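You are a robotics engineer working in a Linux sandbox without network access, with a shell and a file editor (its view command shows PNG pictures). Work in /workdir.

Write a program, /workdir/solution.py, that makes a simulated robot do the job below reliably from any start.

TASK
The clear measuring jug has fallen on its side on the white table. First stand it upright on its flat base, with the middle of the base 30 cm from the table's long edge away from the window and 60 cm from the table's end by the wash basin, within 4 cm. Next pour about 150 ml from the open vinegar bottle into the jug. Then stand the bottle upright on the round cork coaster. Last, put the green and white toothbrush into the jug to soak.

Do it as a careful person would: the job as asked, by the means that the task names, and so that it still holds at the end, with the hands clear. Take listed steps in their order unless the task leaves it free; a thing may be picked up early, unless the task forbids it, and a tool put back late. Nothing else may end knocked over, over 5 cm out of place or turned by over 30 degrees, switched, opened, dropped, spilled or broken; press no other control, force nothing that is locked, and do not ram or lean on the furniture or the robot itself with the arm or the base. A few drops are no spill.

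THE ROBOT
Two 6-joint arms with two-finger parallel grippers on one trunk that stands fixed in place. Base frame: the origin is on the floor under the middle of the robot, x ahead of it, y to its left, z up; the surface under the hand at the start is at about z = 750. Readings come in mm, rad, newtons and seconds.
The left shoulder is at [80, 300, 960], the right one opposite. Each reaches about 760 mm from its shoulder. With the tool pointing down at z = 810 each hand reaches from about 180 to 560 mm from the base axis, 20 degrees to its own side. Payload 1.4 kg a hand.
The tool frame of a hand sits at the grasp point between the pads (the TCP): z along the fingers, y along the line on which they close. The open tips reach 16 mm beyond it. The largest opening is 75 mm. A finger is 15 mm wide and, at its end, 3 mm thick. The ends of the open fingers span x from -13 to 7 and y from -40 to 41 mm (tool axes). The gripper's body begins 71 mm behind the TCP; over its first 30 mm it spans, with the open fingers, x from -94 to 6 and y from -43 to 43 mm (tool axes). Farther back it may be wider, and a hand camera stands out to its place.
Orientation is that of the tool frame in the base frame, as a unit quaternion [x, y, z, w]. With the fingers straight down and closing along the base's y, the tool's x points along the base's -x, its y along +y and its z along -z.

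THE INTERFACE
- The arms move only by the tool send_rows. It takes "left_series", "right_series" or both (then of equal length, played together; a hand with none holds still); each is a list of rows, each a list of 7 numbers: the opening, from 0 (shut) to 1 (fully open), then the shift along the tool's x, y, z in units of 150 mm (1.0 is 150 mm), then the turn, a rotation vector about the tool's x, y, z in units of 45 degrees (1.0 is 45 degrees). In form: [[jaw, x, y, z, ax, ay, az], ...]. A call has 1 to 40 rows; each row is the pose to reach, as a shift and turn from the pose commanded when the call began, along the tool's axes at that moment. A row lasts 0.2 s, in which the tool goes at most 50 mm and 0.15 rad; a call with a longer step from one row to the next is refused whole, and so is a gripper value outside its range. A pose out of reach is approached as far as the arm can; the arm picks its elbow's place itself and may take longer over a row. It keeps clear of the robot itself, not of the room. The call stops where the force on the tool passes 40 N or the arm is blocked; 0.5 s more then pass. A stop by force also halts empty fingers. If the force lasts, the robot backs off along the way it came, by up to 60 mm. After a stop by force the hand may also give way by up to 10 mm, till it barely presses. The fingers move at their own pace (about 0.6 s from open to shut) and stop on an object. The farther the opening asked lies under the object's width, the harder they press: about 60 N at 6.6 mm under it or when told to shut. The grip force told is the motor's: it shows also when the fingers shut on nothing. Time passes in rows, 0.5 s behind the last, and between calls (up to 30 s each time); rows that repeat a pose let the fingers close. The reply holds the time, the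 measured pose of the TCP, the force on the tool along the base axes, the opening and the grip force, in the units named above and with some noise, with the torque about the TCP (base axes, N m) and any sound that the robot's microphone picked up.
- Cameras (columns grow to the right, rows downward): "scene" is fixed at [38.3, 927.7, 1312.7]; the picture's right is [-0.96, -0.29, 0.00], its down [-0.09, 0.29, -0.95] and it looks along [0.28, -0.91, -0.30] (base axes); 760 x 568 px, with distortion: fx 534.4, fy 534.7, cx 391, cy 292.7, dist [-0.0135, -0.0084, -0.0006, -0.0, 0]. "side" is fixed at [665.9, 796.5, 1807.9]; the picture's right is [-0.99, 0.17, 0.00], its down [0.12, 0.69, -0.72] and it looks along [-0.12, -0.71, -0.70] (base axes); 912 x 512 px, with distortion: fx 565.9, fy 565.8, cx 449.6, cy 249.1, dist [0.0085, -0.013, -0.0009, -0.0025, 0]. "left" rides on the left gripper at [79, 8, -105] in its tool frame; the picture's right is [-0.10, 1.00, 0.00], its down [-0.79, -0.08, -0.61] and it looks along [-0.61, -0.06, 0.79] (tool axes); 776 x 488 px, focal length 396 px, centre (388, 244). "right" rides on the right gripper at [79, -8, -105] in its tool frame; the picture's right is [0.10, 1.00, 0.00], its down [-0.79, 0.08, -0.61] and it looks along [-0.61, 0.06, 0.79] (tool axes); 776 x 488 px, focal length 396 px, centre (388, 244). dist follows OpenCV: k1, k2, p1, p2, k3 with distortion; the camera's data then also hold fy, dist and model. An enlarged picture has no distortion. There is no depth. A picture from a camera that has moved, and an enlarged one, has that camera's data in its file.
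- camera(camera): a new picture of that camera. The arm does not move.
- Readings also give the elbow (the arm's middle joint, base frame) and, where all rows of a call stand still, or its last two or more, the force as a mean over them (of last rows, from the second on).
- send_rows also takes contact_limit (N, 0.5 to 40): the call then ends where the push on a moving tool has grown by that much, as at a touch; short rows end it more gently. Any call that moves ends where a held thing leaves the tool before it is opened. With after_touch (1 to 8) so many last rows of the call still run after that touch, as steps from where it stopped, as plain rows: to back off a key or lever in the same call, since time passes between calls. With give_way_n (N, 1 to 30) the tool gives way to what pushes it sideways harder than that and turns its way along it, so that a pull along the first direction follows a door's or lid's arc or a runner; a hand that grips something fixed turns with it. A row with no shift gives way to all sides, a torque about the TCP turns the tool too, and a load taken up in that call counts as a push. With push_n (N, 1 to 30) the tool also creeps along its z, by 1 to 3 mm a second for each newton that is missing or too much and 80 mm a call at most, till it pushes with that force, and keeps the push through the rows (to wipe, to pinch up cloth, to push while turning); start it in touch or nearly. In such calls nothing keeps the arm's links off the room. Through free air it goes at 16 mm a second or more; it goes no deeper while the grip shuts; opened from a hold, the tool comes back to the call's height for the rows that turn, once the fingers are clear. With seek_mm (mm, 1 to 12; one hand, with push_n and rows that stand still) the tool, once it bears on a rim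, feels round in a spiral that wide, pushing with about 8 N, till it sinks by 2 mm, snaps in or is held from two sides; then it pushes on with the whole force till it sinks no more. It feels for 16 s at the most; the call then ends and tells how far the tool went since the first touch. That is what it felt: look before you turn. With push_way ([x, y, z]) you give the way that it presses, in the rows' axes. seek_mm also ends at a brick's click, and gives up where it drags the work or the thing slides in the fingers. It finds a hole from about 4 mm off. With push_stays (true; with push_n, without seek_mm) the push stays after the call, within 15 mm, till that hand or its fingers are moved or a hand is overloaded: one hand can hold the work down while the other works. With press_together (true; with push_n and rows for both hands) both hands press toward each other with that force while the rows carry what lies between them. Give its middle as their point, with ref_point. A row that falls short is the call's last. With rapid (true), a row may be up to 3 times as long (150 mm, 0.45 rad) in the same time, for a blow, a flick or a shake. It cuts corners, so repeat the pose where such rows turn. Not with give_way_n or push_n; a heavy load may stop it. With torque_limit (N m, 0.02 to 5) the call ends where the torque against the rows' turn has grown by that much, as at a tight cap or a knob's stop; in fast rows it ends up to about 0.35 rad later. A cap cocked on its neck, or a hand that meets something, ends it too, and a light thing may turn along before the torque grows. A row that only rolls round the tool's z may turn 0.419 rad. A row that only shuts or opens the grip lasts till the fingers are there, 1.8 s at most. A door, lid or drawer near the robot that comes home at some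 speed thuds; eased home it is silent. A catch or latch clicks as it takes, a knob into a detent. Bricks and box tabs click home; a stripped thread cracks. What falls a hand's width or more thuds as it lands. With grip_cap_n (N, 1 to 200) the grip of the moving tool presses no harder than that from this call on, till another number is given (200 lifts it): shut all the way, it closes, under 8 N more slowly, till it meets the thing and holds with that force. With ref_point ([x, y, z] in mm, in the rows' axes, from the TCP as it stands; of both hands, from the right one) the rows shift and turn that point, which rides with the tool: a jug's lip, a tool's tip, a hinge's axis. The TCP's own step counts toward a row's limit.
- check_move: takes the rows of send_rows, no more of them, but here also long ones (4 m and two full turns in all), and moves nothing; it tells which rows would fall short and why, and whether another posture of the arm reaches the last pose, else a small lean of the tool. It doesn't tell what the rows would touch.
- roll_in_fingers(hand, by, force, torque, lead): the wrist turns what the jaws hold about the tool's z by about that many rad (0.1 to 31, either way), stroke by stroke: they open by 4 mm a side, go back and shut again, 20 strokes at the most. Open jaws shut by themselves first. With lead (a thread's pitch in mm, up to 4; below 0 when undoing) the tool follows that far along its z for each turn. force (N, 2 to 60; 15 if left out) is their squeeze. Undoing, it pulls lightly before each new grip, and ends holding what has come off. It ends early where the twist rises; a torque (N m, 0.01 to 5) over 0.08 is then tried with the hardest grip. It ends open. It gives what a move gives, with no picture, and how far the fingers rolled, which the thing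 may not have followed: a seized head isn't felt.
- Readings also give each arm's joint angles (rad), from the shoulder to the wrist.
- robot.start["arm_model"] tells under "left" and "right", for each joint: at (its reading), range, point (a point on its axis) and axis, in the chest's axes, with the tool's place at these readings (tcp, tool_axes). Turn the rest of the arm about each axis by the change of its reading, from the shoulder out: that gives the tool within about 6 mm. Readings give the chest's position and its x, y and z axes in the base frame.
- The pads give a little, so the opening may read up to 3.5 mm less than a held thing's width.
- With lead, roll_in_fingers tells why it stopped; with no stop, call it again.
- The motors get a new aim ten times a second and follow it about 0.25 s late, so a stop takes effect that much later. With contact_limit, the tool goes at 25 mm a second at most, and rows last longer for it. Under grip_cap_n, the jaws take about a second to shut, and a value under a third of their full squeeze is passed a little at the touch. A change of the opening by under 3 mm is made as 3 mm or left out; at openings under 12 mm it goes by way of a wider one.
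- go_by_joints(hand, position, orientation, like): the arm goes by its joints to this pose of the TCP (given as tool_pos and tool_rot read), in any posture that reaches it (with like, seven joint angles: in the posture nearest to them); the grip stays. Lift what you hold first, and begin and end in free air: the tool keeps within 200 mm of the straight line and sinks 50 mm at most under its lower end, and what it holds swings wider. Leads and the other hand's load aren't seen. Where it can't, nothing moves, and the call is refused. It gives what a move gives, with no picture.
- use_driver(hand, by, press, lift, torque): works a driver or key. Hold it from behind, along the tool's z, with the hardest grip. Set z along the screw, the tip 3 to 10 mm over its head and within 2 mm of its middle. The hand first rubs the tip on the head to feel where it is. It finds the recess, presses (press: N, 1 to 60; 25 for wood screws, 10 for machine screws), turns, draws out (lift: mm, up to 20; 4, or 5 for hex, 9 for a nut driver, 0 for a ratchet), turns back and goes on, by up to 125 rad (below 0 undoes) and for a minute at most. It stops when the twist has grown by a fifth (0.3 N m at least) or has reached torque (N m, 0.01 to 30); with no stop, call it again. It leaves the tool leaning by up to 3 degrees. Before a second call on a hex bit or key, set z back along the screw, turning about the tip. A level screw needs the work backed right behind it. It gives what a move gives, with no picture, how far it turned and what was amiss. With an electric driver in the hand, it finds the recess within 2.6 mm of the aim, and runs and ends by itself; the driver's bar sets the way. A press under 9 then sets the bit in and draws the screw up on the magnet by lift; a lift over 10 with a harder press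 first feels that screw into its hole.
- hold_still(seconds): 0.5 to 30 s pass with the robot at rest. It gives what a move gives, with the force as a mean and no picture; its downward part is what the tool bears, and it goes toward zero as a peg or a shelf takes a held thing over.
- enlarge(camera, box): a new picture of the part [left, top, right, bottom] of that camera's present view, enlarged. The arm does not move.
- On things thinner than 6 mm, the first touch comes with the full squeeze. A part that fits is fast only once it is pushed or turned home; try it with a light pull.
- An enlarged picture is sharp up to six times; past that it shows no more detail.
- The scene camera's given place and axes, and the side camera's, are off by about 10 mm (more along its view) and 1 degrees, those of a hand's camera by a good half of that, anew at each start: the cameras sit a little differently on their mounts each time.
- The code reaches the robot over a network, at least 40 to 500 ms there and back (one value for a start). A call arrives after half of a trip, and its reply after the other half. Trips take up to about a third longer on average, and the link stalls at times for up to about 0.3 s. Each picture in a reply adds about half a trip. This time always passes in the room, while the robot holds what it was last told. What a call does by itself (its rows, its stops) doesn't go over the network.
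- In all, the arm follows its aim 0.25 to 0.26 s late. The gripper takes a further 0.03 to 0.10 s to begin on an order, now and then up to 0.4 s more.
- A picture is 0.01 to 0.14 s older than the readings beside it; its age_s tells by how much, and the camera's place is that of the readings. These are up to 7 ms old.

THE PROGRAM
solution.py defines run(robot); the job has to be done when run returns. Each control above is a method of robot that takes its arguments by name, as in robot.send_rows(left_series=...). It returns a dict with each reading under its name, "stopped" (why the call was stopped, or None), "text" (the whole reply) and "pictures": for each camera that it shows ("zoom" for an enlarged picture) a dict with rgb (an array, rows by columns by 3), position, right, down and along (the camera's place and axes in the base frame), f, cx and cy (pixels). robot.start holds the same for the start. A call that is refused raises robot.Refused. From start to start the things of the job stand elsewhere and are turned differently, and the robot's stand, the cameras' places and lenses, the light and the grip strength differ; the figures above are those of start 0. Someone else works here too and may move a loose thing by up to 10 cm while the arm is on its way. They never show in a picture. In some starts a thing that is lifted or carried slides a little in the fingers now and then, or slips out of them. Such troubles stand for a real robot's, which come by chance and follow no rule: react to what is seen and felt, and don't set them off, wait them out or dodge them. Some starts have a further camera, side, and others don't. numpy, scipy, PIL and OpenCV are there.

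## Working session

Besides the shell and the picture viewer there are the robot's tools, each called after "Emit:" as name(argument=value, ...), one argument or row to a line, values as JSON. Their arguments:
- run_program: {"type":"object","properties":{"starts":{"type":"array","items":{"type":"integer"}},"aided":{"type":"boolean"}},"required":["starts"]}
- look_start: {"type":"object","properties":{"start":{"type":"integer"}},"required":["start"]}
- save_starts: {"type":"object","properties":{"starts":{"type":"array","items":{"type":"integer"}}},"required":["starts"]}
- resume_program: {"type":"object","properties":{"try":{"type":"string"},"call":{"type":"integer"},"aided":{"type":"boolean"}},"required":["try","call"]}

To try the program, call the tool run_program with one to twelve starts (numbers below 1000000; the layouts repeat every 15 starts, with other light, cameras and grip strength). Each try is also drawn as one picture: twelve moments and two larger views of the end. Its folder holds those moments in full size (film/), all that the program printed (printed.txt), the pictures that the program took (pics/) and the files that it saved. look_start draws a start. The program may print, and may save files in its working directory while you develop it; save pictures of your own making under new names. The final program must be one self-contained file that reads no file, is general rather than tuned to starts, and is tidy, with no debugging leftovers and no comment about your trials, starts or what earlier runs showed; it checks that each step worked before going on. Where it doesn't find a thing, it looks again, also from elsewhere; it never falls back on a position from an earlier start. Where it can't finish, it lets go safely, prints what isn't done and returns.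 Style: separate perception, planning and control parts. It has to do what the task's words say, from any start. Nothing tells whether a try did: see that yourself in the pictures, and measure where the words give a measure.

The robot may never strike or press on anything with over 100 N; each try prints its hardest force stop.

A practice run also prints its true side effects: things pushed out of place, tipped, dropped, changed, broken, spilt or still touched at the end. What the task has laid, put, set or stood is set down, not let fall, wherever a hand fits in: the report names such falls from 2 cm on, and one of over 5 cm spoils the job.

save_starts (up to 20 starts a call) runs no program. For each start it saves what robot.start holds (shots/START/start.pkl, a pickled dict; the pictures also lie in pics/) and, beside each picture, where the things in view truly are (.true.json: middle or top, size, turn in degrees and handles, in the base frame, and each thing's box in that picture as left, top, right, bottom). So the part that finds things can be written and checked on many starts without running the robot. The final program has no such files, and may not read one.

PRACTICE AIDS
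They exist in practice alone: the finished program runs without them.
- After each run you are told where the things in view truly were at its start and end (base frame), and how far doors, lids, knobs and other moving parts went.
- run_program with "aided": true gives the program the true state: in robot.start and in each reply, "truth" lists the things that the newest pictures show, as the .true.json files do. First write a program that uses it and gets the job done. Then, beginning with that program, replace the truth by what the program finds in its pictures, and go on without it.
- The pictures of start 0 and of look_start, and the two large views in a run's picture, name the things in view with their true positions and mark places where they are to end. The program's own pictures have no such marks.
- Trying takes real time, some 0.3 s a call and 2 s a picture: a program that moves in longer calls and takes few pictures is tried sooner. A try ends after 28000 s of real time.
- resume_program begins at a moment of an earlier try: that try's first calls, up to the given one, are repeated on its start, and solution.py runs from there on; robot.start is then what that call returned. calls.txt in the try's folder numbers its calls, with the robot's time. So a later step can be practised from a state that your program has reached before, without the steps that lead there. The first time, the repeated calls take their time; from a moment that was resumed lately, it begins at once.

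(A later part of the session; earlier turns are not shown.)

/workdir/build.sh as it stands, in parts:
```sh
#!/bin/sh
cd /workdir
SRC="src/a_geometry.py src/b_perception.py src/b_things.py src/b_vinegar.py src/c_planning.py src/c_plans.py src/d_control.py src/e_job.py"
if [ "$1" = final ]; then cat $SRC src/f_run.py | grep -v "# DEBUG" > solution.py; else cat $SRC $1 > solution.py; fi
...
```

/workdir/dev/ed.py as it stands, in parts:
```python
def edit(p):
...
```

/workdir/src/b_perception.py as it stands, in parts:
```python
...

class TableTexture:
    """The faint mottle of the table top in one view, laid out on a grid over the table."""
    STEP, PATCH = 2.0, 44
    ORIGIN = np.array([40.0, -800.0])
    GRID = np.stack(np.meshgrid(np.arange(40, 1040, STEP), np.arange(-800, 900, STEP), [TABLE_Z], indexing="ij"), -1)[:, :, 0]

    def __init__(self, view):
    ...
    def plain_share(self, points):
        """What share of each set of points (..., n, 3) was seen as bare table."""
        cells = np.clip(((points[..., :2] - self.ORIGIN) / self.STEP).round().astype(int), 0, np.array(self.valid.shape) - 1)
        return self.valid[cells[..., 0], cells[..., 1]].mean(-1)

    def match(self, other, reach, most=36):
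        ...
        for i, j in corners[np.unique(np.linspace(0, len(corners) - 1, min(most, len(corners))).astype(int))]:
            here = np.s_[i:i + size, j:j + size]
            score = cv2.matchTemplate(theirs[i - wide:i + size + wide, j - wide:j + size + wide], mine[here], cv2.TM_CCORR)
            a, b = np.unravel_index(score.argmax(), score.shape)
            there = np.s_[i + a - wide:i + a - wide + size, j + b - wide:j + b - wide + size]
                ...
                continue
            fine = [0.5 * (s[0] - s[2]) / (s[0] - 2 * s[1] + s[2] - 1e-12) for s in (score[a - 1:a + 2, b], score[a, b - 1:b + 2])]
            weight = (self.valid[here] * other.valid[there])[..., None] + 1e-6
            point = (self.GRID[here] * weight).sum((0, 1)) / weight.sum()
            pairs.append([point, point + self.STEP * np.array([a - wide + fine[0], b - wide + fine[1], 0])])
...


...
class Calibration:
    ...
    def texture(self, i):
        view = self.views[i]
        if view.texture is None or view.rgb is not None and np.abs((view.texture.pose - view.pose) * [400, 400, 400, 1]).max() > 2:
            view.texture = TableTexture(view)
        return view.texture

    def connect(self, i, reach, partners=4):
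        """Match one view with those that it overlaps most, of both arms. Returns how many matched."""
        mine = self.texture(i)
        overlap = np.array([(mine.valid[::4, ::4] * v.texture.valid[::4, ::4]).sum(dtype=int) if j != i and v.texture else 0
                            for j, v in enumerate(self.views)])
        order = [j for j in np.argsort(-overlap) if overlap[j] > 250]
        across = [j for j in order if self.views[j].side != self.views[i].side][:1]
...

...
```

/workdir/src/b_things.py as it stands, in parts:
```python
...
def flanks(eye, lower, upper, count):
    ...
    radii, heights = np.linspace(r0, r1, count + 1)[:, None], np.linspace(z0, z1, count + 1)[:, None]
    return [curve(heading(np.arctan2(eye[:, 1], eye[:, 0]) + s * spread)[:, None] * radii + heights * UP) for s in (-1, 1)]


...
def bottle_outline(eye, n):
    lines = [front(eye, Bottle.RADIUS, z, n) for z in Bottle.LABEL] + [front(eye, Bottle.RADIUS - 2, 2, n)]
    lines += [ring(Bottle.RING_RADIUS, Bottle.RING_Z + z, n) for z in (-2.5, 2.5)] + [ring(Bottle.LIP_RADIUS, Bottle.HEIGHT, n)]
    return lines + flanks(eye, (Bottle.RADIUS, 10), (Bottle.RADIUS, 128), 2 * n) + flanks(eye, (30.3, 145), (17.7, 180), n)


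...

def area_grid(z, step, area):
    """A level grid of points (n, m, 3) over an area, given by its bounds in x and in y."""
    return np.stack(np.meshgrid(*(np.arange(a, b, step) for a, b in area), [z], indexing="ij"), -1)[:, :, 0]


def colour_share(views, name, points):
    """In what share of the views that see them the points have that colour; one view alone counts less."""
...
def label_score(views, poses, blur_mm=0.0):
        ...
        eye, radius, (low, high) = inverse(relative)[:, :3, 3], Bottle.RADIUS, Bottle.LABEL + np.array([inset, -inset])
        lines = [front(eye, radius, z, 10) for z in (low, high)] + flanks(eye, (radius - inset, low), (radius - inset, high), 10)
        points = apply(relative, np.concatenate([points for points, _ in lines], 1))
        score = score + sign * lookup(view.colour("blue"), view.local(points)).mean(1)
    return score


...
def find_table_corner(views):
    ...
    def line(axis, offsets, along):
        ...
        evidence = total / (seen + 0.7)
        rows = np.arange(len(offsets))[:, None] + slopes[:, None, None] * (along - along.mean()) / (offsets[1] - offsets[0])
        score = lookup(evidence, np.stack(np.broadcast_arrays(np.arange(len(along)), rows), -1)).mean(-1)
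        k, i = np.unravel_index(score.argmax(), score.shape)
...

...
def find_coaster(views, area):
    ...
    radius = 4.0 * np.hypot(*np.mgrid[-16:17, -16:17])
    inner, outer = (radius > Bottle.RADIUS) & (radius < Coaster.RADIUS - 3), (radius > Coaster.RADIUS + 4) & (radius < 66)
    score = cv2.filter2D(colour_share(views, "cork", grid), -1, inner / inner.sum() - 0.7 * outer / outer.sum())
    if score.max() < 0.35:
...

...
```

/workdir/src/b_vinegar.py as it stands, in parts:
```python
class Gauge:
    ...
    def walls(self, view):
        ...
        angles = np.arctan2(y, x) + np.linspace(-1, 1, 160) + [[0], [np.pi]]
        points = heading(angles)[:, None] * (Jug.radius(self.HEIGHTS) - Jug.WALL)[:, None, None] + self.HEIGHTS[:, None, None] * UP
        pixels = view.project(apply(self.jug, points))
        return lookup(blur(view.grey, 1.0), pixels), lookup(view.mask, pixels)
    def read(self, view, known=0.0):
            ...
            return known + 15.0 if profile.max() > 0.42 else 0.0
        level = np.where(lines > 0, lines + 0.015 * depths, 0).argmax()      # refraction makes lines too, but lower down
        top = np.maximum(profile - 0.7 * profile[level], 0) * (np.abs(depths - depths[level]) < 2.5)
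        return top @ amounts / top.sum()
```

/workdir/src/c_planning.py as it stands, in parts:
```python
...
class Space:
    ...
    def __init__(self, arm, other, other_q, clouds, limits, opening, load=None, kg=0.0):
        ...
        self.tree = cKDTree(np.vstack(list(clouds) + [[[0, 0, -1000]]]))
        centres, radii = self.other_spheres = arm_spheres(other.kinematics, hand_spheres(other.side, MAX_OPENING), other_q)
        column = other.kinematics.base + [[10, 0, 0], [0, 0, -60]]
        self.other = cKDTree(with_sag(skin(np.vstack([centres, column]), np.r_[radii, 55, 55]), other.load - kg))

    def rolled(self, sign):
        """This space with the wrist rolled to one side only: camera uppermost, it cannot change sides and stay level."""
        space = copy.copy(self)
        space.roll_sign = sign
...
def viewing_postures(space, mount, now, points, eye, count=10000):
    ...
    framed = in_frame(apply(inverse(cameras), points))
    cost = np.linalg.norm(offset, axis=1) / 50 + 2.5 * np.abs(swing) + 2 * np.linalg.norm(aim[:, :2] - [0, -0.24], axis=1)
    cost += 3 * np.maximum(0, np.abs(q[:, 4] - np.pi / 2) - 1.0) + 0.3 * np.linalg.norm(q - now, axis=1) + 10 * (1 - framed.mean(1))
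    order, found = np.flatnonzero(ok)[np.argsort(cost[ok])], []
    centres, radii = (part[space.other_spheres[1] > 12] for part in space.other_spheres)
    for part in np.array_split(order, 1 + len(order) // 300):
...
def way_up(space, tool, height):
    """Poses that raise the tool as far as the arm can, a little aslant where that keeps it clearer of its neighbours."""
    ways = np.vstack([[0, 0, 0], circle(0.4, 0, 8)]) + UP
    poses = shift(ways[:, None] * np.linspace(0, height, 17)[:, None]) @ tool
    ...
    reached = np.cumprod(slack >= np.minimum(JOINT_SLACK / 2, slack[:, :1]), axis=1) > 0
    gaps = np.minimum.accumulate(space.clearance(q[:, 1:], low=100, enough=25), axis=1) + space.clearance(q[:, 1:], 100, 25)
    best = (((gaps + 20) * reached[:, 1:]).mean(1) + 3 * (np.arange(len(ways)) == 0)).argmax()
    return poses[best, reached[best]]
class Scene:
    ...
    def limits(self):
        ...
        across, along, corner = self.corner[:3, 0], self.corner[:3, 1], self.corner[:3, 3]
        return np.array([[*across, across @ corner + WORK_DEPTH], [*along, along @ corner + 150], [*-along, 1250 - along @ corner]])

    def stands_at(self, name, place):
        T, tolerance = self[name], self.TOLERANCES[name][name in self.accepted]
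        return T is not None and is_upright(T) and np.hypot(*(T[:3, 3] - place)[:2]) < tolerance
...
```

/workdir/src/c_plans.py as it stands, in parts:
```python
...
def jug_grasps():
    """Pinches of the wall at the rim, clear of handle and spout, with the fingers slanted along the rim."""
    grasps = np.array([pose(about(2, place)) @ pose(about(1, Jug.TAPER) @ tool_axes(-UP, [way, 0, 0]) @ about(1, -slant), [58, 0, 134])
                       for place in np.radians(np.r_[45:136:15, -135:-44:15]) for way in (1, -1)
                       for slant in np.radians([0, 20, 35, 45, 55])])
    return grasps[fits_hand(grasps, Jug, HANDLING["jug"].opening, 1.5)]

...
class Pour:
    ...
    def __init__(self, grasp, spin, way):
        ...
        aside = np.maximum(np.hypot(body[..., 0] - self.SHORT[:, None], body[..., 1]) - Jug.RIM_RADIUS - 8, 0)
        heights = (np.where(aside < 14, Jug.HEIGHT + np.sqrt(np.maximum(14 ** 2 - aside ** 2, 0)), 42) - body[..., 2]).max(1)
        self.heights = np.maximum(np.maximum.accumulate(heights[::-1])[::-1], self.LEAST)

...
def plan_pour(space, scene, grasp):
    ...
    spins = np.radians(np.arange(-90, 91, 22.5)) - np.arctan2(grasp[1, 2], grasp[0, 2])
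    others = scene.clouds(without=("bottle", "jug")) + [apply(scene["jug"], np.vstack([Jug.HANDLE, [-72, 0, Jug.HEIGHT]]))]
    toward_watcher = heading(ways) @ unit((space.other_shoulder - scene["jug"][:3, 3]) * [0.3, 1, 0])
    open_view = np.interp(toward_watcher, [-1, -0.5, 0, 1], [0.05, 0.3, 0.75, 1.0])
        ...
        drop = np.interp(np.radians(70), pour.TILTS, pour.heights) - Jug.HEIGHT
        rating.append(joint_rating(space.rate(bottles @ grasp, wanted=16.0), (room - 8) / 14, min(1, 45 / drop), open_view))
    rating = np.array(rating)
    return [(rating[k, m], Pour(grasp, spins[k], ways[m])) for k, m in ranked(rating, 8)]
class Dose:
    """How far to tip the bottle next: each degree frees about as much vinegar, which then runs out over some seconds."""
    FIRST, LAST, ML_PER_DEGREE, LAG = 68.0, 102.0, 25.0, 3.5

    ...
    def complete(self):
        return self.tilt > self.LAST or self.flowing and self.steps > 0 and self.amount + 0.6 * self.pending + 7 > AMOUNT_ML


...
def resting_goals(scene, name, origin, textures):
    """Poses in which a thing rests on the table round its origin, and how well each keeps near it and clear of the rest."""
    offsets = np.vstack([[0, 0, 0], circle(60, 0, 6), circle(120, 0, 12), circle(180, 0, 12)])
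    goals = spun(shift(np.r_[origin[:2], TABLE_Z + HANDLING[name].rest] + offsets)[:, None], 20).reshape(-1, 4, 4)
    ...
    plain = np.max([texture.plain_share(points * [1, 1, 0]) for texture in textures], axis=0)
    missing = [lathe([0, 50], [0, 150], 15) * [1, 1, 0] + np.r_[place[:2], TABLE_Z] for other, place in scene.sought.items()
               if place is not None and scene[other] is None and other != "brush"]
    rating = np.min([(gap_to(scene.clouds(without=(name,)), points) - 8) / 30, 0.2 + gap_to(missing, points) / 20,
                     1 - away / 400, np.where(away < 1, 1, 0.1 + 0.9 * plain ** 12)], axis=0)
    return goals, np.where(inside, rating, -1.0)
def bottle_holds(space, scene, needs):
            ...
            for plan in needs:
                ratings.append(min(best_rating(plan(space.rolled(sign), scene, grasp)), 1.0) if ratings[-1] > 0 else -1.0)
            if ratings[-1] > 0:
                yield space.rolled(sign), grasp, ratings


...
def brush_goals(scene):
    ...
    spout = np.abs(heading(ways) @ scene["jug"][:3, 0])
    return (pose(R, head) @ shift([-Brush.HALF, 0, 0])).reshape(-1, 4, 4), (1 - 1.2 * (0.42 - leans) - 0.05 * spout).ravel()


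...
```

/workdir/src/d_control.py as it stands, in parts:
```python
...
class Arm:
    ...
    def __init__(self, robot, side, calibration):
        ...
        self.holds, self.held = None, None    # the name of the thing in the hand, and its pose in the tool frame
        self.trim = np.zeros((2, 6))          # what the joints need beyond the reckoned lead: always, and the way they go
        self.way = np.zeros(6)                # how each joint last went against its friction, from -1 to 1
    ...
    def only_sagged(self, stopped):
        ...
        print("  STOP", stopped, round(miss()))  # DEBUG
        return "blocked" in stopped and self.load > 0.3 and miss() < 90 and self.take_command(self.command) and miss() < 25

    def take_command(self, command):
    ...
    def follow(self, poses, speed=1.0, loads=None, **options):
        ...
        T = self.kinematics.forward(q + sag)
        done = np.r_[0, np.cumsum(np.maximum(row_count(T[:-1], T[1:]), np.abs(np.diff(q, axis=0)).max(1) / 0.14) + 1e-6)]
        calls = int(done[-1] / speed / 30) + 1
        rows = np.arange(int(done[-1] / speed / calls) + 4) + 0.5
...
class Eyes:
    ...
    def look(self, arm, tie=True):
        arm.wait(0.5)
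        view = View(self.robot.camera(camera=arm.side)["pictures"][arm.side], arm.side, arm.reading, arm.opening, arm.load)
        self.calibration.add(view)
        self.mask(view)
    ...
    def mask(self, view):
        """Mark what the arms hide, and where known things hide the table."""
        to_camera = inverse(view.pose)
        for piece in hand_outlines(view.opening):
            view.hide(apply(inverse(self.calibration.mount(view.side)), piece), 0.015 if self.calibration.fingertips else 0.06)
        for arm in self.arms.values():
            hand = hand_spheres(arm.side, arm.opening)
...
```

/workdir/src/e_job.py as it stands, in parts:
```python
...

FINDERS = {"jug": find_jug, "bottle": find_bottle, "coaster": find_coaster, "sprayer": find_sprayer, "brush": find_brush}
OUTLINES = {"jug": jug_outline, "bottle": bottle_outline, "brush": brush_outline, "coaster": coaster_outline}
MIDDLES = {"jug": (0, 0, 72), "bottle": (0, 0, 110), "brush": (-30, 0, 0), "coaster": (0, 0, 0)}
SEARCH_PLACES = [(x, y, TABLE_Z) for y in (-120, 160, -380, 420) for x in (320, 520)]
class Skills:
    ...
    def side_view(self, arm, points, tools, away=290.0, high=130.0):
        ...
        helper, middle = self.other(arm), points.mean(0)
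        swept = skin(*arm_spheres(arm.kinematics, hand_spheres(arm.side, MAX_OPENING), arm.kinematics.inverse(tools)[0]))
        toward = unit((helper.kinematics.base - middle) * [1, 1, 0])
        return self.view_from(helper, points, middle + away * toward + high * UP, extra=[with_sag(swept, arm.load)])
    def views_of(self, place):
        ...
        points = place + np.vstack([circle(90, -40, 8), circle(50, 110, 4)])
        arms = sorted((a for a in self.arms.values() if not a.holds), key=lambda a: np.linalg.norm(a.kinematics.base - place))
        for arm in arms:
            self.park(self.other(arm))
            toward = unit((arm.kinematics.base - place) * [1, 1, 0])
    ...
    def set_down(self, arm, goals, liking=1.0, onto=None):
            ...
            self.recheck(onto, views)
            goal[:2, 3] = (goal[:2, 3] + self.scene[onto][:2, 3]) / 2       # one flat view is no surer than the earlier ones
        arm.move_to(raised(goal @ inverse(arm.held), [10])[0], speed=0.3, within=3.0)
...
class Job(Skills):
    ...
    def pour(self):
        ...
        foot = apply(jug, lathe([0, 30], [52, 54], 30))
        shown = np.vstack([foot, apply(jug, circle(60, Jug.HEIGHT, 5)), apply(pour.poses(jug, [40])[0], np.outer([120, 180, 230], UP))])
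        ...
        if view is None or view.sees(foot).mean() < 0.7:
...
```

```bash
cd /workdir && cat > /tmp/w.py <<'EOF'
exec(open('/workdir/dev/ed.py').read())
edit('b_perception.py')
rep('''class TableTexture:''','''def area_grid(z, step, area):
    """A level grid of points (n, m, 3) over an area, given by its bounds in x and in y."""
    return np.stack(np.meshgrid(*(np.arange(a, b, step) for a, b in area), [z], indexing="ij"), -1)[:, :, 0]


class TableTexture:''')
rep('''    ORIGIN = np.array([40.0, -800.0])
    GRID = np.stack(np.meshgrid(np.arange(40, 1040, STEP), np.arange(-800, 900, STEP), [TABLE_Z], indexing="ij"), -1)[:, :, 0]
''','''    GRID = area_grid(TABLE_Z, STEP, ((40, 1040), (-800, 900)))
''')
rep('''        cells = np.clip(((points[..., :2] - self.ORIGIN) / self.STEP).round().astype(int), 0, np.array(self.valid.shape) - 1)
''','''        cells = ((points - self.GRID[0, 0])[..., :2] / self.STEP).round().astype(int)
        cells = np.clip(cells, 0, np.array(self.valid.shape) - 1)
''')
rep('''            here = np.s_[i:i + size, j:j + size]
            score = cv2.matchTemplate(theirs[i - wide:i + size + wide, j - wide:j + size + wide], mine[here], cv2.TM_CCORR)
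''','''            here, around = np.s_[i:i + size, j:j + size], np.s_[i - wide:i + size + wide, j - wide:j + size + wide]
            score = cv2.matchTemplate(theirs[around], mine[here], cv2.TM_CCORR)
''')
rep('''            fine = [0.5 * (s[0] - s[2]) / (s[0] - 2 * s[1] + s[2] - 1e-12) for s in (score[a - 1:a + 2, b], score[a, b - 1:b + 2])]
''','''            fine = [0.5 * (s[0] - s[2]) / (s[0] - 2 * s[1] + s[2] - 1e-12)
                    for s in (score[a - 1:a + 2, b], score[a, b - 1:b + 2])]
''')
rep('''        if view.texture is None or view.rgb is not None and np.abs((view.texture.pose - view.pose) * [400, 400, 400, 1]).max() > 2:
''','''        stale = view.texture is None or np.abs((view.texture.pose - view.pose) * [400, 400, 400, 1]).max() > 2
        if stale and view.rgb is not None:
''')
rep('''        mine = self.texture(i)
        overlap = np.array([(mine.valid[::4, ::4] * v.texture.valid[::4, ::4]).sum(dtype=int) if j != i and v.texture else 0
                            for j, v in enumerate(self.views)])
''','''        mine = self.texture(i)
        overlap = np.array([(mine.valid[::4, ::4] * v.texture.valid[::4, ::4]).sum(dtype=int)
                            if j != i and v.texture else 0 for j, v in enumerate(self.views)])
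''')
save()
edit('b_things.py')
rep('''def area_grid(z, step, area):
    """A level grid of points (n, m, 3) over an area, given by its bounds in x and in y."""
    return np.stack(np.meshgrid(*(np.arange(a, b, step) for a, b in area), [z], indexing="ij"), -1)[:, :, 0]


''','')
rep('''    return [curve(heading(np.arctan2(eye[:, 1], eye[:, 0]) + s * spread)[:, None] * radii + heights * UP) for s in (-1, 1)]
''','''    facing = np.arctan2(eye[:, 1], eye[:, 0])
    return [curve(heading(facing + s * spread)[:, None] * radii + heights * UP) for s in (-1, 1)]
''')
rep('''    lines += [ring(Bottle.RING_RADIUS, Bottle.RING_Z + z, n) for z in (-2.5, 2.5)] + [ring(Bottle.LIP_RADIUS, Bottle.HEIGHT, n)]
    return lines + flanks(eye, (Bottle.RADIUS, 10), (Bottle.RADIUS, 128), 2 * n) + flanks(eye, (30.3, 145), (17.7, 180), n)
''','''    neck = [ring(Bottle.RING_RADIUS, Bottle.RING_Z + z, n) for z in (-2.5, 2.5)]
    body = flanks(eye, (Bottle.RADIUS, 10), (Bottle.RADIUS, 128), 2 * n)
    shoulder = flanks(eye, (30.3, 145), (17.7, 180), n)
    return lines + neck + [ring(Bottle.LIP_RADIUS, Bottle.HEIGHT, n)] + body + shoulder
''')
rep('''        lines = [front(eye, radius, z, 10) for z in (low, high)] + flanks(eye, (radius - inset, low), (radius - inset, high), 10)
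''','''        lines = [front(eye, radius, z, 10) for z in (low, high)]
        lines += flanks(eye, (radius - inset, low), (radius - inset, high), 10)
''')
rep('''        rows = np.arange(len(offsets))[:, None] + slopes[:, None, None] * (along - along.mean()) / (offsets[1] - offsets[0])
''','''        slant = slopes[:, None, None] * (along - along.mean()) / (offsets[1] - offsets[0])
        rows = np.arange(len(offsets))[:, None] + slant
''')
rep('''    inner, outer = (radius > Bottle.RADIUS) & (radius < Coaster.RADIUS - 3), (radius > Coaster.RADIUS + 4) & (radius < 66)
''','''    inner = (radius > Bottle.RADIUS) & (radius < Coaster.RADIUS - 3)
    outer = (radius > Coaster.RADIUS + 4) & (radius < 66)
''')
save()
edit('b_vinegar.py')
rep('''        points = heading(angles)[:, None] * (Jug.radius(self.HEIGHTS) - Jug.WALL)[:, None, None] + self.HEIGHTS[:, None, None] * UP
''','''        heights = self.HEIGHTS[:, None, None]
        points = heading(angles)[:, None] * (Jug.radius(heights) - Jug.WALL) + heights * UP
''')
rep('''        level = np.where(lines > 0, lines + 0.015 * depths, 0).argmax()      # refraction makes lines too, but lower down
''','''        level = np.where(lines > 0, lines + 0.015 * depths, 0).argmax()     # refraction makes lines too, lower down
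''')
save()
edit('c_planning.py')
rep('''        centres, radii = self.other_spheres = arm_spheres(other.kinematics, hand_spheres(other.side, MAX_OPENING), other_q)
''','''        self.other_spheres = arm_spheres(other.kinematics, hand_spheres(other.side, MAX_OPENING), other_q)
        centres, radii = self.other_spheres
''')
rep('''        """This space with the wrist rolled to one side only: camera uppermost, it cannot change sides and stay level."""
''','''        """This space with the wrist rolled to one side only: camera uppermost, it cannot change sides while level."""
''')
rep('''    cost = np.linalg.norm(offset, axis=1) / 50 + 2.5 * np.abs(swing) + 2 * np.linalg.norm(aim[:, :2] - [0, -0.24], axis=1)
    cost += 3 * np.maximum(0, np.abs(q[:, 4] - np.pi / 2) - 1.0) + 0.3 * np.linalg.norm(q - now, axis=1) + 10 * (1 - framed.mean(1))
''','''    cost = np.linalg.norm(offset, axis=1) / 50 + 2.5 * np.abs(swing)
    cost += 2 * np.linalg.norm(aim[:, :2] - [0, -0.24], axis=1) + 10 * (1 - framed.mean(1))
    cost += 3 * np.maximum(0, np.abs(q[:, 4] - np.pi / 2) - 1.0) + 0.3 * np.linalg.norm(q - now, axis=1)
''')
rep('''    """Poses that raise the tool as far as the arm can, a little aslant where that keeps it clearer of its neighbours."""
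''','''    """Poses that raise the tool as far as the arm can, a little aslant where that keeps it clearer of the things."""
''')
rep('''    gaps = np.minimum.accumulate(space.clearance(q[:, 1:], low=100, enough=25), axis=1) + space.clearance(q[:, 1:], 100, 25)
''','''    gaps = space.clearance(q[:, 1:], low=100, enough=25)
    gaps = gaps + np.minimum.accumulate(gaps, axis=1)
''')
rep('''        return np.array([[*across, across @ corner + WORK_DEPTH], [*along, along @ corner + 150], [*-along, 1250 - along @ corner]])
''','''        return np.array([[*across, across @ corner + WORK_DEPTH],
                         [*along, along @ corner + 150],
                         [*-along, 1250 - along @ corner]])
''')
save()
edit('c_plans.py')
rep('''    grasps = np.array([pose(about(2, place)) @ pose(about(1, Jug.TAPER) @ tool_axes(-UP, [way, 0, 0]) @ about(1, -slant), [58, 0, 134])
                       for place in np.radians(np.r_[45:136:15, -135:-44:15]) for way in (1, -1)
                       for slant in np.radians([0, 20, 35, 45, 55])])
''','''    pinches = [pose(about(1, Jug.TAPER) @ tool_axes(-UP, [way, 0, 0]) @ about(1, -slant), [58, 0, 134])
               for way in (1, -1) for slant in np.radians([0, 20, 35, 45, 55])]
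    places = np.radians(np.r_[45:136:15, -135:-44:15])
    grasps = np.array([pose(about(2, place)) @ pinch for place in places for pinch in pinches])
''')
rep('''        heights = (np.where(aside < 14, Jug.HEIGHT + np.sqrt(np.maximum(14 ** 2 - aside ** 2, 0)), 42) - body[..., 2]).max(1)
''','''        allowed = np.where(aside < 14, Jug.HEIGHT + np.sqrt(np.maximum(14 ** 2 - aside ** 2, 0)), 42)
        heights = (allowed - body[..., 2]).max(1)
''')
rep('''    others = scene.clouds(without=("bottle", "jug")) + [apply(scene["jug"], np.vstack([Jug.HANDLE, [-72, 0, Jug.HEIGHT]]))]
''','''    handle_and_spout = np.vstack([Jug.HANDLE, [-Jug.RIM_RADIUS - Jug.SPOUT, 0, Jug.HEIGHT]])
    others = scene.clouds(without=("bottle", "jug")) + [apply(scene["jug"], handle_and_spout)]
''')
rep('''        rating.append(joint_rating(space.rate(bottles @ grasp, wanted=16.0), (room - 8) / 14, min(1, 45 / drop), open_view))
''','''        ease = space.rate(bottles @ grasp, wanted=16.0)
        rating.append(joint_rating(ease, (room - 8) / 14, min(1, 45 / drop), open_view))
''')
rep('''    """How far to tip the bottle next: each degree frees about as much vinegar, which then runs out over some seconds."""
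''','''    """How far to tip the bottle next: each degree frees about as much vinegar, which runs out over some seconds."""
''')
rep('''        return self.tilt > self.LAST or self.flowing and self.steps > 0 and self.amount + 0.6 * self.pending + 7 > AMOUNT_ML
''','''        enough = self.flowing and self.steps > 0 and self.amount + 0.6 * self.pending + 7 > AMOUNT_ML
        return enough or self.tilt > self.LAST
''')
rep('''    """Poses in which a thing rests on the table round its origin, and how well each keeps near it and clear of the rest."""
''','''    """Poses in which a thing rests on the table round its origin, and how well each keeps near it and in the clear."""
''')
rep('''    missing = [lathe([0, 50], [0, 150], 15) * [1, 1, 0] + np.r_[place[:2], TABLE_Z] for other, place in scene.sought.items()
               if place is not None and scene[other] is None and other != "brush"]
''','''    missing = [lathe([0, 50], [0, 150], 15) * [1, 1, 0] + np.r_[place[:2], TABLE_Z]
               for other, place in scene.sought.items()
               if place is not None and scene[other] is None and other != "brush"]
''')
rep('''                ratings.append(min(best_rating(plan(space.rolled(sign), scene, grasp)), 1.0) if ratings[-1] > 0 else -1.0)
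''','''                if ratings[-1] > 0:
                    ratings.append(min(best_rating(plan(space.rolled(sign), scene, grasp)), 1.0))
''')
rep('''    return (pose(R, head) @ shift([-Brush.HALF, 0, 0])).reshape(-1, 4, 4), (1 - 1.2 * (0.42 - leans) - 0.05 * spout).ravel()
''','''    liking = 1 - 1.2 * (0.42 - leans) - 0.05 * spout
    return (pose(R, head) @ shift([-Brush.HALF, 0, 0])).reshape(-1, 4, 4), liking.ravel()
''')
save()
edit('d_control.py')
rep('''# what the joints need beyond the reckoned lead: always, and the way they go''','''# the joints' need beyond the reckoned lead: always, and the way they go''')
rep('''        return "blocked" in stopped and self.load > 0.3 and miss() < 90 and self.take_command(self.command) and miss() < 25
''','''        sagged = "blocked" in stopped and self.load > 0.3 and miss() < 90
        return sagged and self.take_command(self.command) and miss() < 25
''')
rep('''        done = np.r_[0, np.cumsum(np.maximum(row_count(T[:-1], T[1:]), np.abs(np.diff(q, axis=0)).max(1) / 0.14) + 1e-6)]
''','''        lengths = np.maximum(row_count(T[:-1], T[1:]), np.abs(np.diff(q, axis=0)).max(1) / 0.14)
        done = np.r_[0, np.cumsum(lengths + 1e-6)]
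''')
rep('''        view = View(self.robot.camera(camera=arm.side)["pictures"][arm.side], arm.side, arm.reading, arm.opening, arm.load)
''','''        picture = self.robot.camera(camera=arm.side)["pictures"][arm.side]
        view = View(picture, arm.side, arm.reading, arm.opening, arm.load)
''')
rep('''        to_camera = inverse(view.pose)
        for piece in hand_outlines(view.opening):
            view.hide(apply(inverse(self.calibration.mount(view.side)), piece), 0.015 if self.calibration.fingertips else 0.06)
''','''        to_camera, margin = inverse(view.pose), 0.015 if self.calibration.fingertips else 0.06
        for piece in hand_outlines(view.opening):
            view.hide(apply(inverse(self.calibration.mount(view.side)), piece), margin)
''')
save()
edit('e_job.py')
rep('''FINDERS = {"jug": find_jug, "bottle": find_bottle, "coaster": find_coaster, "sprayer": find_sprayer, "brush": find_brush}
''','''FINDERS = {"jug": find_jug, "bottle": find_bottle, "coaster": find_coaster, "sprayer": find_sprayer,
           "brush": find_brush}
''')
rep('''        swept = skin(*arm_spheres(arm.kinematics, hand_spheres(arm.side, MAX_OPENING), arm.kinematics.inverse(tools)[0]))
''','''        postures = arm.kinematics.inverse(tools)[0]
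        swept = skin(*arm_spheres(arm.kinematics, hand_spheres(arm.side, MAX_OPENING), postures))
''')
rep('''        arms = sorted((a for a in self.arms.values() if not a.holds), key=lambda a: np.linalg.norm(a.kinematics.base - place))
        for arm in arms:
''','''        free = [arm for arm in self.arms.values() if not arm.holds]
        for arm in sorted(free, key=lambda a: np.linalg.norm(a.kinematics.base - place)):
''')
rep('''       # one flat view is no surer than the earlier ones''','''       # one flat view is no surer than the rest''')
rep('''        shown = np.vstack([foot, apply(jug, circle(60, Jug.HEIGHT, 5)), apply(pour.poses(jug, [40])[0], np.outer([120, 180, 230], UP))])
''','''        neck = apply(pour.poses(jug, [40])[0], np.outer([120, 180, 230], UP))
        shown = np.vstack([foot, apply(jug, circle(Jug.RIM_RADIUS, Jug.HEIGHT, 5)), neck])
''')
save()
EOF
python3 /tmp/w.py && grep -n "ORIGIN" src/*.py dev/*.py | head; ./build.sh final; awk 'length>120' solution.py; grep -n "DEBUG\|print(" solution.py; wc solution.py; python3 - <<'EOF'
import re
s=open('/workdir/solution.py').read()
print(len(re.findall(r'\n\n\n\n',s)))
for m in re.finditer(r'[^\n]\n{1,2}(def |class |# ====|# ----)',s):
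    ln=s[:m.start()].count('\n')+1
    print(ln, repr(s[m.start()-40:m.end()+20]))
EOF
```

```text
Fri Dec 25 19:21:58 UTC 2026
2363:                print("Trouble:", trouble)
2381:            print("Not done:", amiss)
2383:            print("Not done: the amount of vinegar is off")
2384:        print(f"The jug holds about {self.scene.vinegar:.0f} ml.")
2392:        print("Stopped early:", repr(error))
  2393  14828 121448 solution.py
0
15 'm scipy.spatial.transform import Rotation\n\n# ========================'
18 '===================\n# Geometry and shapes\n# ========================'
233 'and where the cameras and hands truly are\n# ========================'
582 '--------\n# Perception: finding the things\n# ------------------------'
1008 '==============================\n# Planning\n# ========================'
1619 '===============================\n# Control\n# ========================'
1620 '=========================================\n\nclass Trouble(Exception):\n'
1855 'setting down, each checked by the cameras\n# ========================'
2134 '===============================\n# The job\n# ========================'
```

Emit:
run_program(
  starts=[100,101,102,103,104],
)

```text
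start 100: the program ran to its end; ended at 985 s after 378 calls; force stops 0; side effects: none; picture: runs/032_start100/film.png
truly, at the start (base frame, mm): measuring jug middle [423.0, -83.0, 798.0], turned -81.0 degrees; white table top [720.0, -40.0, 750.0], turned -90.0 degrees; vinegar bottle middle [384.0, 249.0, 866.0], turned -108.0 degrees; coaster middle [254.0, 475.0, 753.0], turned 111.0 degrees; old toothbrush middle [266.0, -56.0, 758.0], turned 43.0 degrees; spray bottle middle [410.0, -320.0, 885.0], turned -20.0 degrees; spray bottle trigger middle [375.0, -308.0, 975.0], turned to -0.0 degrees (shut 0.0, open 20.0); blue cold water paddle middle [750.0, 398.0, 950.0], turned to -0.0 degrees (shut 0.0, open 20.0); lid middle [225.0, 320.0, 759.0], turned -90.0 degrees; red hot water paddle middle [754.0, 501.0, 950.0], turned to -0.0 degrees (shut 0.0, open 20.0); drip tray grille middle [782.0, 452.0, 778.0], turned -92.0 degrees; drip tray middle [782.0, 452.0, 768.0], turned -92.0 degrees; dry dropping middle [650.0, 26.0, 751.0], turned -110.0 degrees; bar of soap middle [649.0, -20.0, 765.0], turned -90.0 degrees; grey and yellow cloth middle [873.0, 173.0, 761.0], its own corners [[791.0, 240.0, 753.0], [742.0, 245.0, 753.0], [850.0, 278.0, 753.0], [782.0, 205.0, 758.0]], 32% lying open; water dispenser middle [890.0, 447.0, 942.0], turned -92.0 degrees
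truly, at the end (base frame, mm): measuring jug middle [516.0, 91.0, 822.0], turned -18.0 degrees; white table top [720.0, -40.0, 750.0], turned -90.0 degrees; vinegar bottle middle [252.0, 469.0, 872.0], turned -85.0 degrees; coaster middle [254.0, 475.0, 753.0], turned 110.0 degrees; old toothbrush middle [491.0, 106.0, 834.0], turned -3.0 degrees; spray bottle trigger middle [375.0, -308.0, 975.0], turned to -0.0 degrees (shut 0.0, open 20.0); spray bottle middle [410.0, -320.0, 885.0], turned -20.0 degrees
truly, parts that move: spray bottle trigger turns from 0 (shut) to 20 (open) degrees: -0 at the start, -0 to -0 on the way, -0 at the end; blue cold water paddle turns from 0 (shut) to 20 (open) degrees: -0 at the start, -0 to -0 on the way, -0 at the end; red hot water paddle turns from 0 (shut) to 20 (open) degrees: -0 at the start, -0 to -0 on the way, -0 at the end
Trouble: the jug is no longer where it was
Trouble: the coaster is no longer where it was
The jug holds about 150 ml.

start 101: the program ran to its end; ended at 582 s after 248 calls; force stops 0; side effects: none; picture: runs/032_start101/film.png
truly, at the start (base frame, mm): measuring jug middle [473.0, -83.0, 798.0], turned -81.0 degrees; white table top [770.0, -40.0, 750.0], turned -90.0 degrees; vinegar bottle middle [609.0, 269.0, 866.0], turned 9.0 degrees; coaster middle [554.0, 427.0, 753.0], turned 107.0 degrees; old toothbrush middle [428.0, -261.0, 758.0], turned -98.0 degrees; lid middle [461.0, 320.0, 759.0], turned -90.0 degrees; spray bottle trigger middle [611.0, -308.0, 975.0], turned to -0.0 degrees (shut 0.0, open 20.0); spray bottle middle [646.0, -320.0, 885.0], turned -20.0 degrees; dry dropping middle [661.0, 378.0, 752.0], turned -35.0 degrees; blue cold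 water paddle middle [800.0, 398.0, 950.0], turned to -0.0 degrees (shut 0.0, open 20.0); dispenser plug middle [720.0, -575.0, 930.0], turned 180.0 degrees; bar of soap middle [699.0, -20.0, 765.0], turned -90.0 degrees
truly, at the end (base frame, mm): measuring jug middle [569.0, 98.0, 822.0], turned -1.0 degrees; white table top [770.0, -40.0, 750.0], turned -90.0 degrees; vinegar bottle middle [555.0, 423.0, 872.0], turned 41.0 degrees; coaster middle [555.0, 427.0, 753.0], turned 107.0 degrees; old toothbrush middle [541.0, 103.0, 833.0], turned 1.0 degrees; spray bottle trigger middle [611.0, -308.0, 975.0], turned to -0.0 degrees (shut 0.0, open 20.0)
truly, parts that move: spray bottle trigger turns from 0 (shut) to 20 (open) degrees: -0 at the start, -0 to -0 on the way, -0 at the end; blue cold water paddle turns from 0 (shut) to 20 (open) degrees: -0 at the start, -0 to -0 on the way, -0 at the end; red hot water paddle turns from 0 (shut) to 20 (open) degrees: -0 at the start, -0 to -0 on the way, -0 at the end
Trouble: the brush is no longer where it was
The jug holds about 155 ml.

start 102: the program ran to its end; ended at 1107 s after 425 calls; force stops 0; side effects: none; picture: runs/032_start102/film.png
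truly, at the start (base frame, mm): measuring jug middle [423.0, -183.0, 798.0], turned -81.0 degrees; white table top [720.0, -140.0, 750.0], turned -90.0 degrees; vinegar bottle middle [547.0, 166.0, 866.0], turned -8.0 degrees; coaster middle [541.0, 314.0, 753.0], turned 1.0 degrees; old toothbrush middle [263.0, -388.0, 758.0], turned 79.0 degrees; lid middle [364.0, 220.0, 759.0], turned -90.0 degrees; spray bottle trigger middle [514.0, -408.0, 975.0], turned to -0.0 degrees (shut 0.0, open 20.0); spray bottle middle [549.0, -420.0, 885.0], turned -20.0 degrees; dry dropping middle [611.0, 278.0, 752.0], turned -35.0 degrees; bar of soap middle [649.0, -120.0, 765.0], turned -90.0 degrees; blue cold water paddle middle [750.0, 298.0, 950.0], turned to -0.0 degrees (shut 0.0, open 20.0); dry dropping middle [650.0, -74.0, 751.0], turned -110.0 degrees; red hot water paddle middle [754.0, 401.0, 950.0], turned to -0.0 degrees (shut 0.0, open 20.0); drip tray grille middle [782.0, 352.0, 778.0], turned -92.0 degrees; drip tray middle [782.0, 352.0, 768.0], turned -92.0 degrees
truly, at the end (base frame, mm): measuring jug middle [634.0, 30.0, 798.0], turned -1.0 degrees; white table top [720.0, -140.0, 750.0], turned -90.0 degrees; vinegar bottle middle [500.0, 165.0, 866.0], turned -75.0 degrees; coaster middle [541.0, 314.0, 753.0], turned 1.0 degrees; old toothbrush middle [263.0, -388.0, 758.0], turned 79.0 degrees; spray bottle trigger middle [514.0, -408.0, 975.0], turned to -0.0 degrees (shut 0.0, open 20.0); spray bottle middle [549.0, -420.0, 885.0], turned -20.0 degrees; lid middle [364.0, 220.0, 759.0], turned -90.0 degrees
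truly, parts that move: spray bottle trigger turns from 0 (shut) to 20 (open) degrees: -0 at the start, -0 to -0 on the way, -0 at the end; blue cold water paddle turns from 0 (shut) to 20 (open) degrees: -0 at the start, -0 to -0 on the way, -0 at the end; red hot water paddle turns from 0 (shut) to 20 (open) degrees: -0 at the start, -0 to -0 on the way, -0 at the end
Trouble: the jug has gone from under the bottle
Trouble: no hand can take the jug as it lies
Trouble: no hand can take the jug as it lies
Trouble: no hand can take the jug as it lies
Trouble: the jug is no longer where it was
Trouble: the jug is no longer where it was
Trouble: no hand can take the jug as it lies
Trouble: the jug is not in the hand
Trouble: the jug is no longer where it was
Trouble: no hand can take the jug as it lies
Not done: the jug is not in its place
Not done: the vinegar is not poured
Not done: the bottle is not on the coaster
Not done: the toothbrush is not in the jug
The jug holds about 0 ml.

start 103: the program ran to its end; ended at 541 s after 237 calls; force stops 0; side effects: none; picture: runs/032_start103/film.png
truly, at the start (base frame, mm): measuring jug middle [471.0, -181.0, 798.0], turned -89.0 degrees; white table top [770.0, -140.0, 750.0], turned -90.0 degrees; vinegar bottle middle [345.0, 112.0, 866.0], turned -177.0 degrees; coaster middle [389.0, 331.0, 753.0], turned 74.0 degrees; old toothbrush middle [417.0, -303.0, 758.0], turned -28.0 degrees; lid middle [342.0, 220.0, 759.0], turned -90.0 degrees; spray bottle trigger middle [492.0, -408.0, 975.0], turned to -0.0 degrees (shut 0.0, open 20.0); spray bottle middle [527.0, -420.0, 885.0], turned -20.0 degrees; dry dropping middle [661.0, 278.0, 752.0], turned -35.0 degrees; bar of soap middle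 [699.0, -120.0, 765.0], turned -90.0 degrees; blue cold water paddle middle [800.0, 298.0, 950.0], turned to -0.0 degrees (shut 0.0, open 20.0); red hot water paddle middle [804.0, 401.0, 950.0], turned to -0.0 degrees (shut 0.0, open 20.0)
truly, at the end (base frame, mm): measuring jug middle [557.0, 5.0, 822.0], turned 9.0 degrees; white table top [770.0, -140.0, 750.0], turned -90.0 degrees; vinegar bottle middle [389.0, 326.0, 872.0], turned -143.0 degrees; coaster middle [392.0, 331.0, 753.0], turned 74.0 degrees; old toothbrush middle [533.0, 5.0, 837.0], turned -21.0 degrees; spray bottle trigger middle [492.0, -408.0, 975.0], turned to -0.0 degrees (shut 0.0, open 20.0); spray bottle middle [527.0, -420.0, 885.0], turned -20.0 degrees
truly, parts that move: spray bottle trigger turns from 0 (shut) to 20 (open) degrees: -0 at the start, -0 to -0 on the way, -0 at the end; blue cold water paddle turns from 0 (shut) to 20 (open) degrees: -0 at the start, -0 to -0 on the way, -0 at the end; red hot water paddle turns from 0 (shut) to 20 (open) degrees: -0 at the start, -0 to -0 on the way, -0 at the end
The jug holds about 153 ml.

start 104: the program ran to its end; ended at 968 s after 392 calls; force stops 0; side effects: none; picture: runs/032_start104/film.png
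truly, at the start (base frame, mm): measuring jug middle [423.0, -133.0, 798.0], turned -81.0 degrees; white table top [720.0, -90.0, 750.0], turned -90.0 degrees; vinegar bottle middle [467.0, 200.0, 866.0], turned -47.0 degrees; coaster middle [432.0, 462.0, 753.0], turned 87.0 degrees; old toothbrush middle [304.0, 5.0, 758.0], turned -125.0 degrees; spray bottle middle [515.0, -235.0, 885.0], turned -20.0 degrees; spray bottle trigger middle [480.0, -223.0, 975.0], turned to -0.0 degrees (shut 0.0, open 20.0); lid middle [330.0, 404.0, 759.0], turned -90.0 degrees; dry dropping middle [611.0, 328.0, 752.0], turned -35.0 degrees; blue cold water paddle middle [750.0, 348.0, 950.0], turned to -0.0 degrees (shut 0.0, open 20.0); bar of soap middle [649.0, -70.0, 765.0], turned -90.0 degrees; red hot water paddle middle [754.0, 451.0, 950.0], turned to -0.0 degrees (shut 0.0, open 20.0); drip tray grille middle [782.0, 402.0, 778.0], turned -92.0 degrees; drip tray middle [782.0, 402.0, 768.0], turned -92.0 degrees; dispenser plug middle [670.0, -625.0, 930.0], turned 180.0 degrees
truly, at the end (base frame, mm): measuring jug middle [488.0, 45.0, 822.0], turned -153.0 degrees; white table top [720.0, -90.0, 750.0], turned -90.0 degrees; vinegar bottle middle [439.0, 462.0, 872.0], turned -112.0 degrees; coaster middle [437.0, 464.0, 753.0], turned 87.0 degrees; old toothbrush middle [508.0, 43.0, 838.0], turned 109.0 degrees; spray bottle trigger middle [480.0, -223.0, 975.0], turned to -0.0 degrees (shut 0.0, open 20.0); spray bottle middle [515.0, -235.0, 885.0], turned -20.0 degrees
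truly, parts that move: spray bottle trigger turns from 0 (shut) to 20 (open) degrees: -0 at the start, -0 to -0 on the way, -0 at the end; blue cold water paddle turns from 0 (shut) to 20 (open) degrees: -0 at the start, -0 to -0 on the way, -0 at the end; red hot water paddle turns from 0 (shut) to 20 (open) degrees: -0 at the start, -0 to -0 on the way, -0 at the end
Trouble: the bottle is not in the hand
Trouble: the jug is no longer where it was
The jug holds about 142 ml.
```

View /workdir/runs/032_start102/film.png

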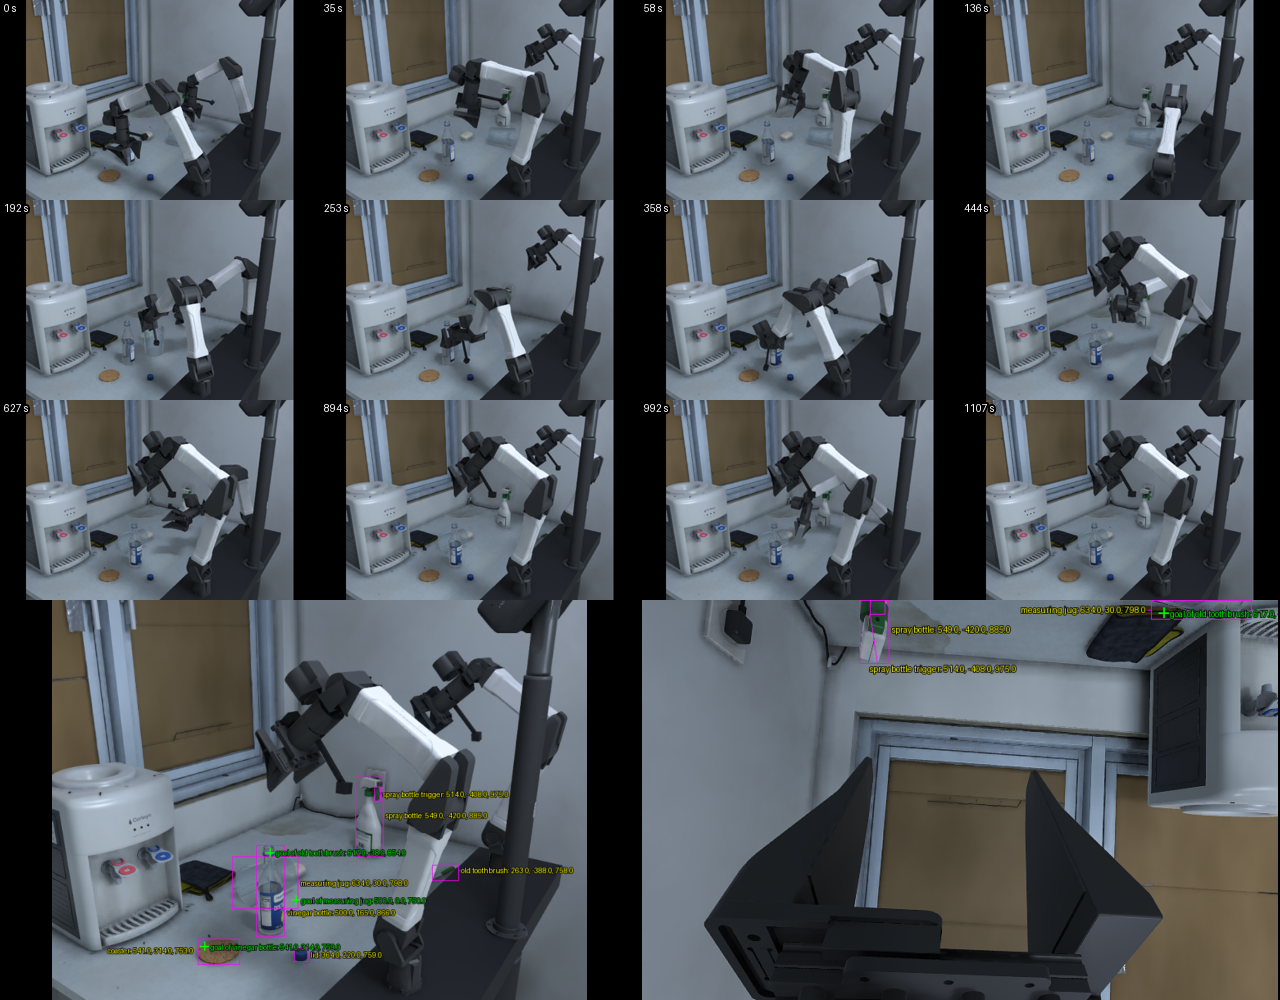

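```bash
cd /workdir; ls runs/032_start102 runs/032_start102/film; ls runs/032_start102/pics | grep png | tr '\n' ' '; sed -n '90,200p' runs/032_start102/calls.txt | cut -c1-160
```

```text
runs/032_start102:
calls.txt
film
film.png
pics
printed.txt
solution.py

runs/032_start102/film:
00_0s.png
01_35s.png
02_58s.png
03_136s.png
04_192s.png
05_253s.png
06_358s.png
07_444s.png
08_627s.png
09_894s.png
10_992s.png
11_1107s.png
000_left.png 000_right.png 000_scene.png 000_side.png 015_left.png 018_left.png 022_left.png 028_left.png 032_left.png 035_left.png 039_left.png 043_left.png 048_right.png 052_right.png 055_right.png 059_right.png 062_right.png 066_right.png 069_right.png 076_left.png 082_left.png 093_left.png 100_right.png 103_left.png 116_left.png 121_left.png 126_left.png 130_left.png 139_left.png 145_right.png 148_right.png 151_zoom.png 153_zoom.png 156_left.png 164_right.png 169_right.png 180_right.png 182_left.png 196_left.png 200_left.png 206_right.png 210_right.png 216_left.png 221_right.png 226_right.png 231_left.png 237_right.png 241_right.png 245_right.png 251_left.png 255_left.png 260_left.png 265_right.png 270_right.png 274_right.png 278_right.png 284_left.png 290_right.png 298_left.png 302_left.png 309_right.png 316_left.png 320_left.png 324_left.png 330_right.png 335_right.png 339_right.png 344_right.png 348_right.png 352_right.png 356_right.png 361_right.png 366_left.png 370_left.png 374_left.png 380_right.png 384_right.png 388_right.png 392_right.png 398_left.png 405_right.png 409_right.png 417_right.png 427_left.png 431_left.png 435_left.png 442_right.png 449_left.png 453_left.png 457_left.png 463_right.png 467_right.png 471_right.png 475_right.png 90 201.7 s send_rows
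91 202.5 s send_rows
92 203.6 s hold_still
93 203.7 s camera
94 212.4 s send_rows
95 213.2 s send_rows
96 214.3 s hold_still
97 214.4 s camera
98 236.1 s send_rows
99 237.5 s send_rows
100 238.6 s hold_still
101 238.7 s camera
102 240.7 s send_rows
103 242.1 s send_rows
104 243.2 s hold_still
105 243.3 s camera
106 246.4 s send_rows
107 248.4 s send_rows
108 253.0 s send_rows
109 253.8 s go_by_joints
110 260.1 s send_rows
111 260.9 s go_by_joints
112 262.0 s hold_still
113 262.1 s camera
114 268.2 s send_rows
115 272.4 s send_rows
116 273.1 s send_rows
117 274.2 s hold_still
118 274.3 s camera
119 281.1 s send_rows
120 282.1 s hold_still
121 282.2 s camera
122 288.7 s send_rows
123 288.8 s enlarge
124 291.9 s send_rows
125 292.0 s enlarge
126 297.6 s send_rows
127 298.6 s hold_still
128 298.7 s camera
129 300.9 s send_rows
130 303.3 s send_rows
131 305.6 s send_rows
132 309.9 s send_rows
133 310.8 s send_rows
134 311.9 s hold_still
135 312.0 s camera
136 320.8 s send_rows
137 321.8 s send_rows
138 322.9 s hold_still
139 323.0 s camera
140 331.1 s send_rows
141 334.2 s send_rows
142 336.0 s send_rows
143 337.6 s send_rows
144 339.0 s send_rows
145 340.8 s send_rows
146 344.7 s send_rows
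147 345.5 s send_rows
148 346.6 s hold_still
149 346.7 s camera
150 349.6 s hold_still
151 349.7 s camera
152 354.0 s send_rows
153 356.2 s send_rows
154 357.8 s send_rows
155 359.8 s send_rows
156 362.4 s send_rows
157 364.9 s send_rows
158 366.9 s send_rows
159 370.5 s send_rows
160 376.1 s send_rows
161 377.0 s send_rows
162 378.1 s hold_still
163 378.2 s camera
164 385.8 s send_rows
165 386.6 s send_rows
166 387.7 s hold_still
167 387.8 s camera
168 394.9 s send_rows
169 399.9 s send_rows
170 400.7 s send_rows
171 401.8 s hold_still
172 401.9 s camera
173 406.3 s send_rows
174 407.1 s send_rows
175 408.2 s hold_still
176 408.3 s camera
177 417.8 s send_rows
178 421.4 s send_rows
179 422.2 s send_rows
180 423.3 s hold_still
181 423.4 s camera
182 430.2 s send_rows
183 435.2 s send_rows
184 436.0 s send_rows
185 437.1 s hold_still
186 437.2 s camera
187 442.2 s send_rows
188 443.1 s send_rows
189 444.1 s hold_still
190 444.2 s camera
191 454.4 s send_rows
192 458.0 s send_rows
193 458.8 s send_rows
194 459.9 s hold_still
195 460.0 s camera
196 466.6 s send_rows
197 471.5 s send_rows
198 472.3 s send_rows
199 473.4 s hold_still
200 473.5 s camera
```

```bash
cd /workdir && cat > dev/m1.py <<'EOF'
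import sys, cv2, numpy as np
run=sys.argv[1]; ims=[]
for n in sys.argv[2:]:
    im=cv2.imread(f'runs/{run}/pics/{n}.png') if '/' not in n else cv2.imread(f'runs/{run}/{n}.png')
    im=cv2.resize(im,(776,488)); im=cv2.convertScaleAbs(im,alpha=min(2.0,150/max(1,np.median(im))))
    cv2.putText(im,n,(5,20),0,0.7,(0,255,255),2); ims.append(im)
while len(ims)%2: ims.append(np.zeros_like(ims[0]))
cv2.imwrite('view/a.png',np.vstack([np.hstack(ims[i:i+2]) for i in range(0,len(ims),2)]))
EOF
python3 dev/m1.py 032_start102 139_left 145_right 148_right 151_zoom 153_zoom 156_left
```

```text
(no output)
```

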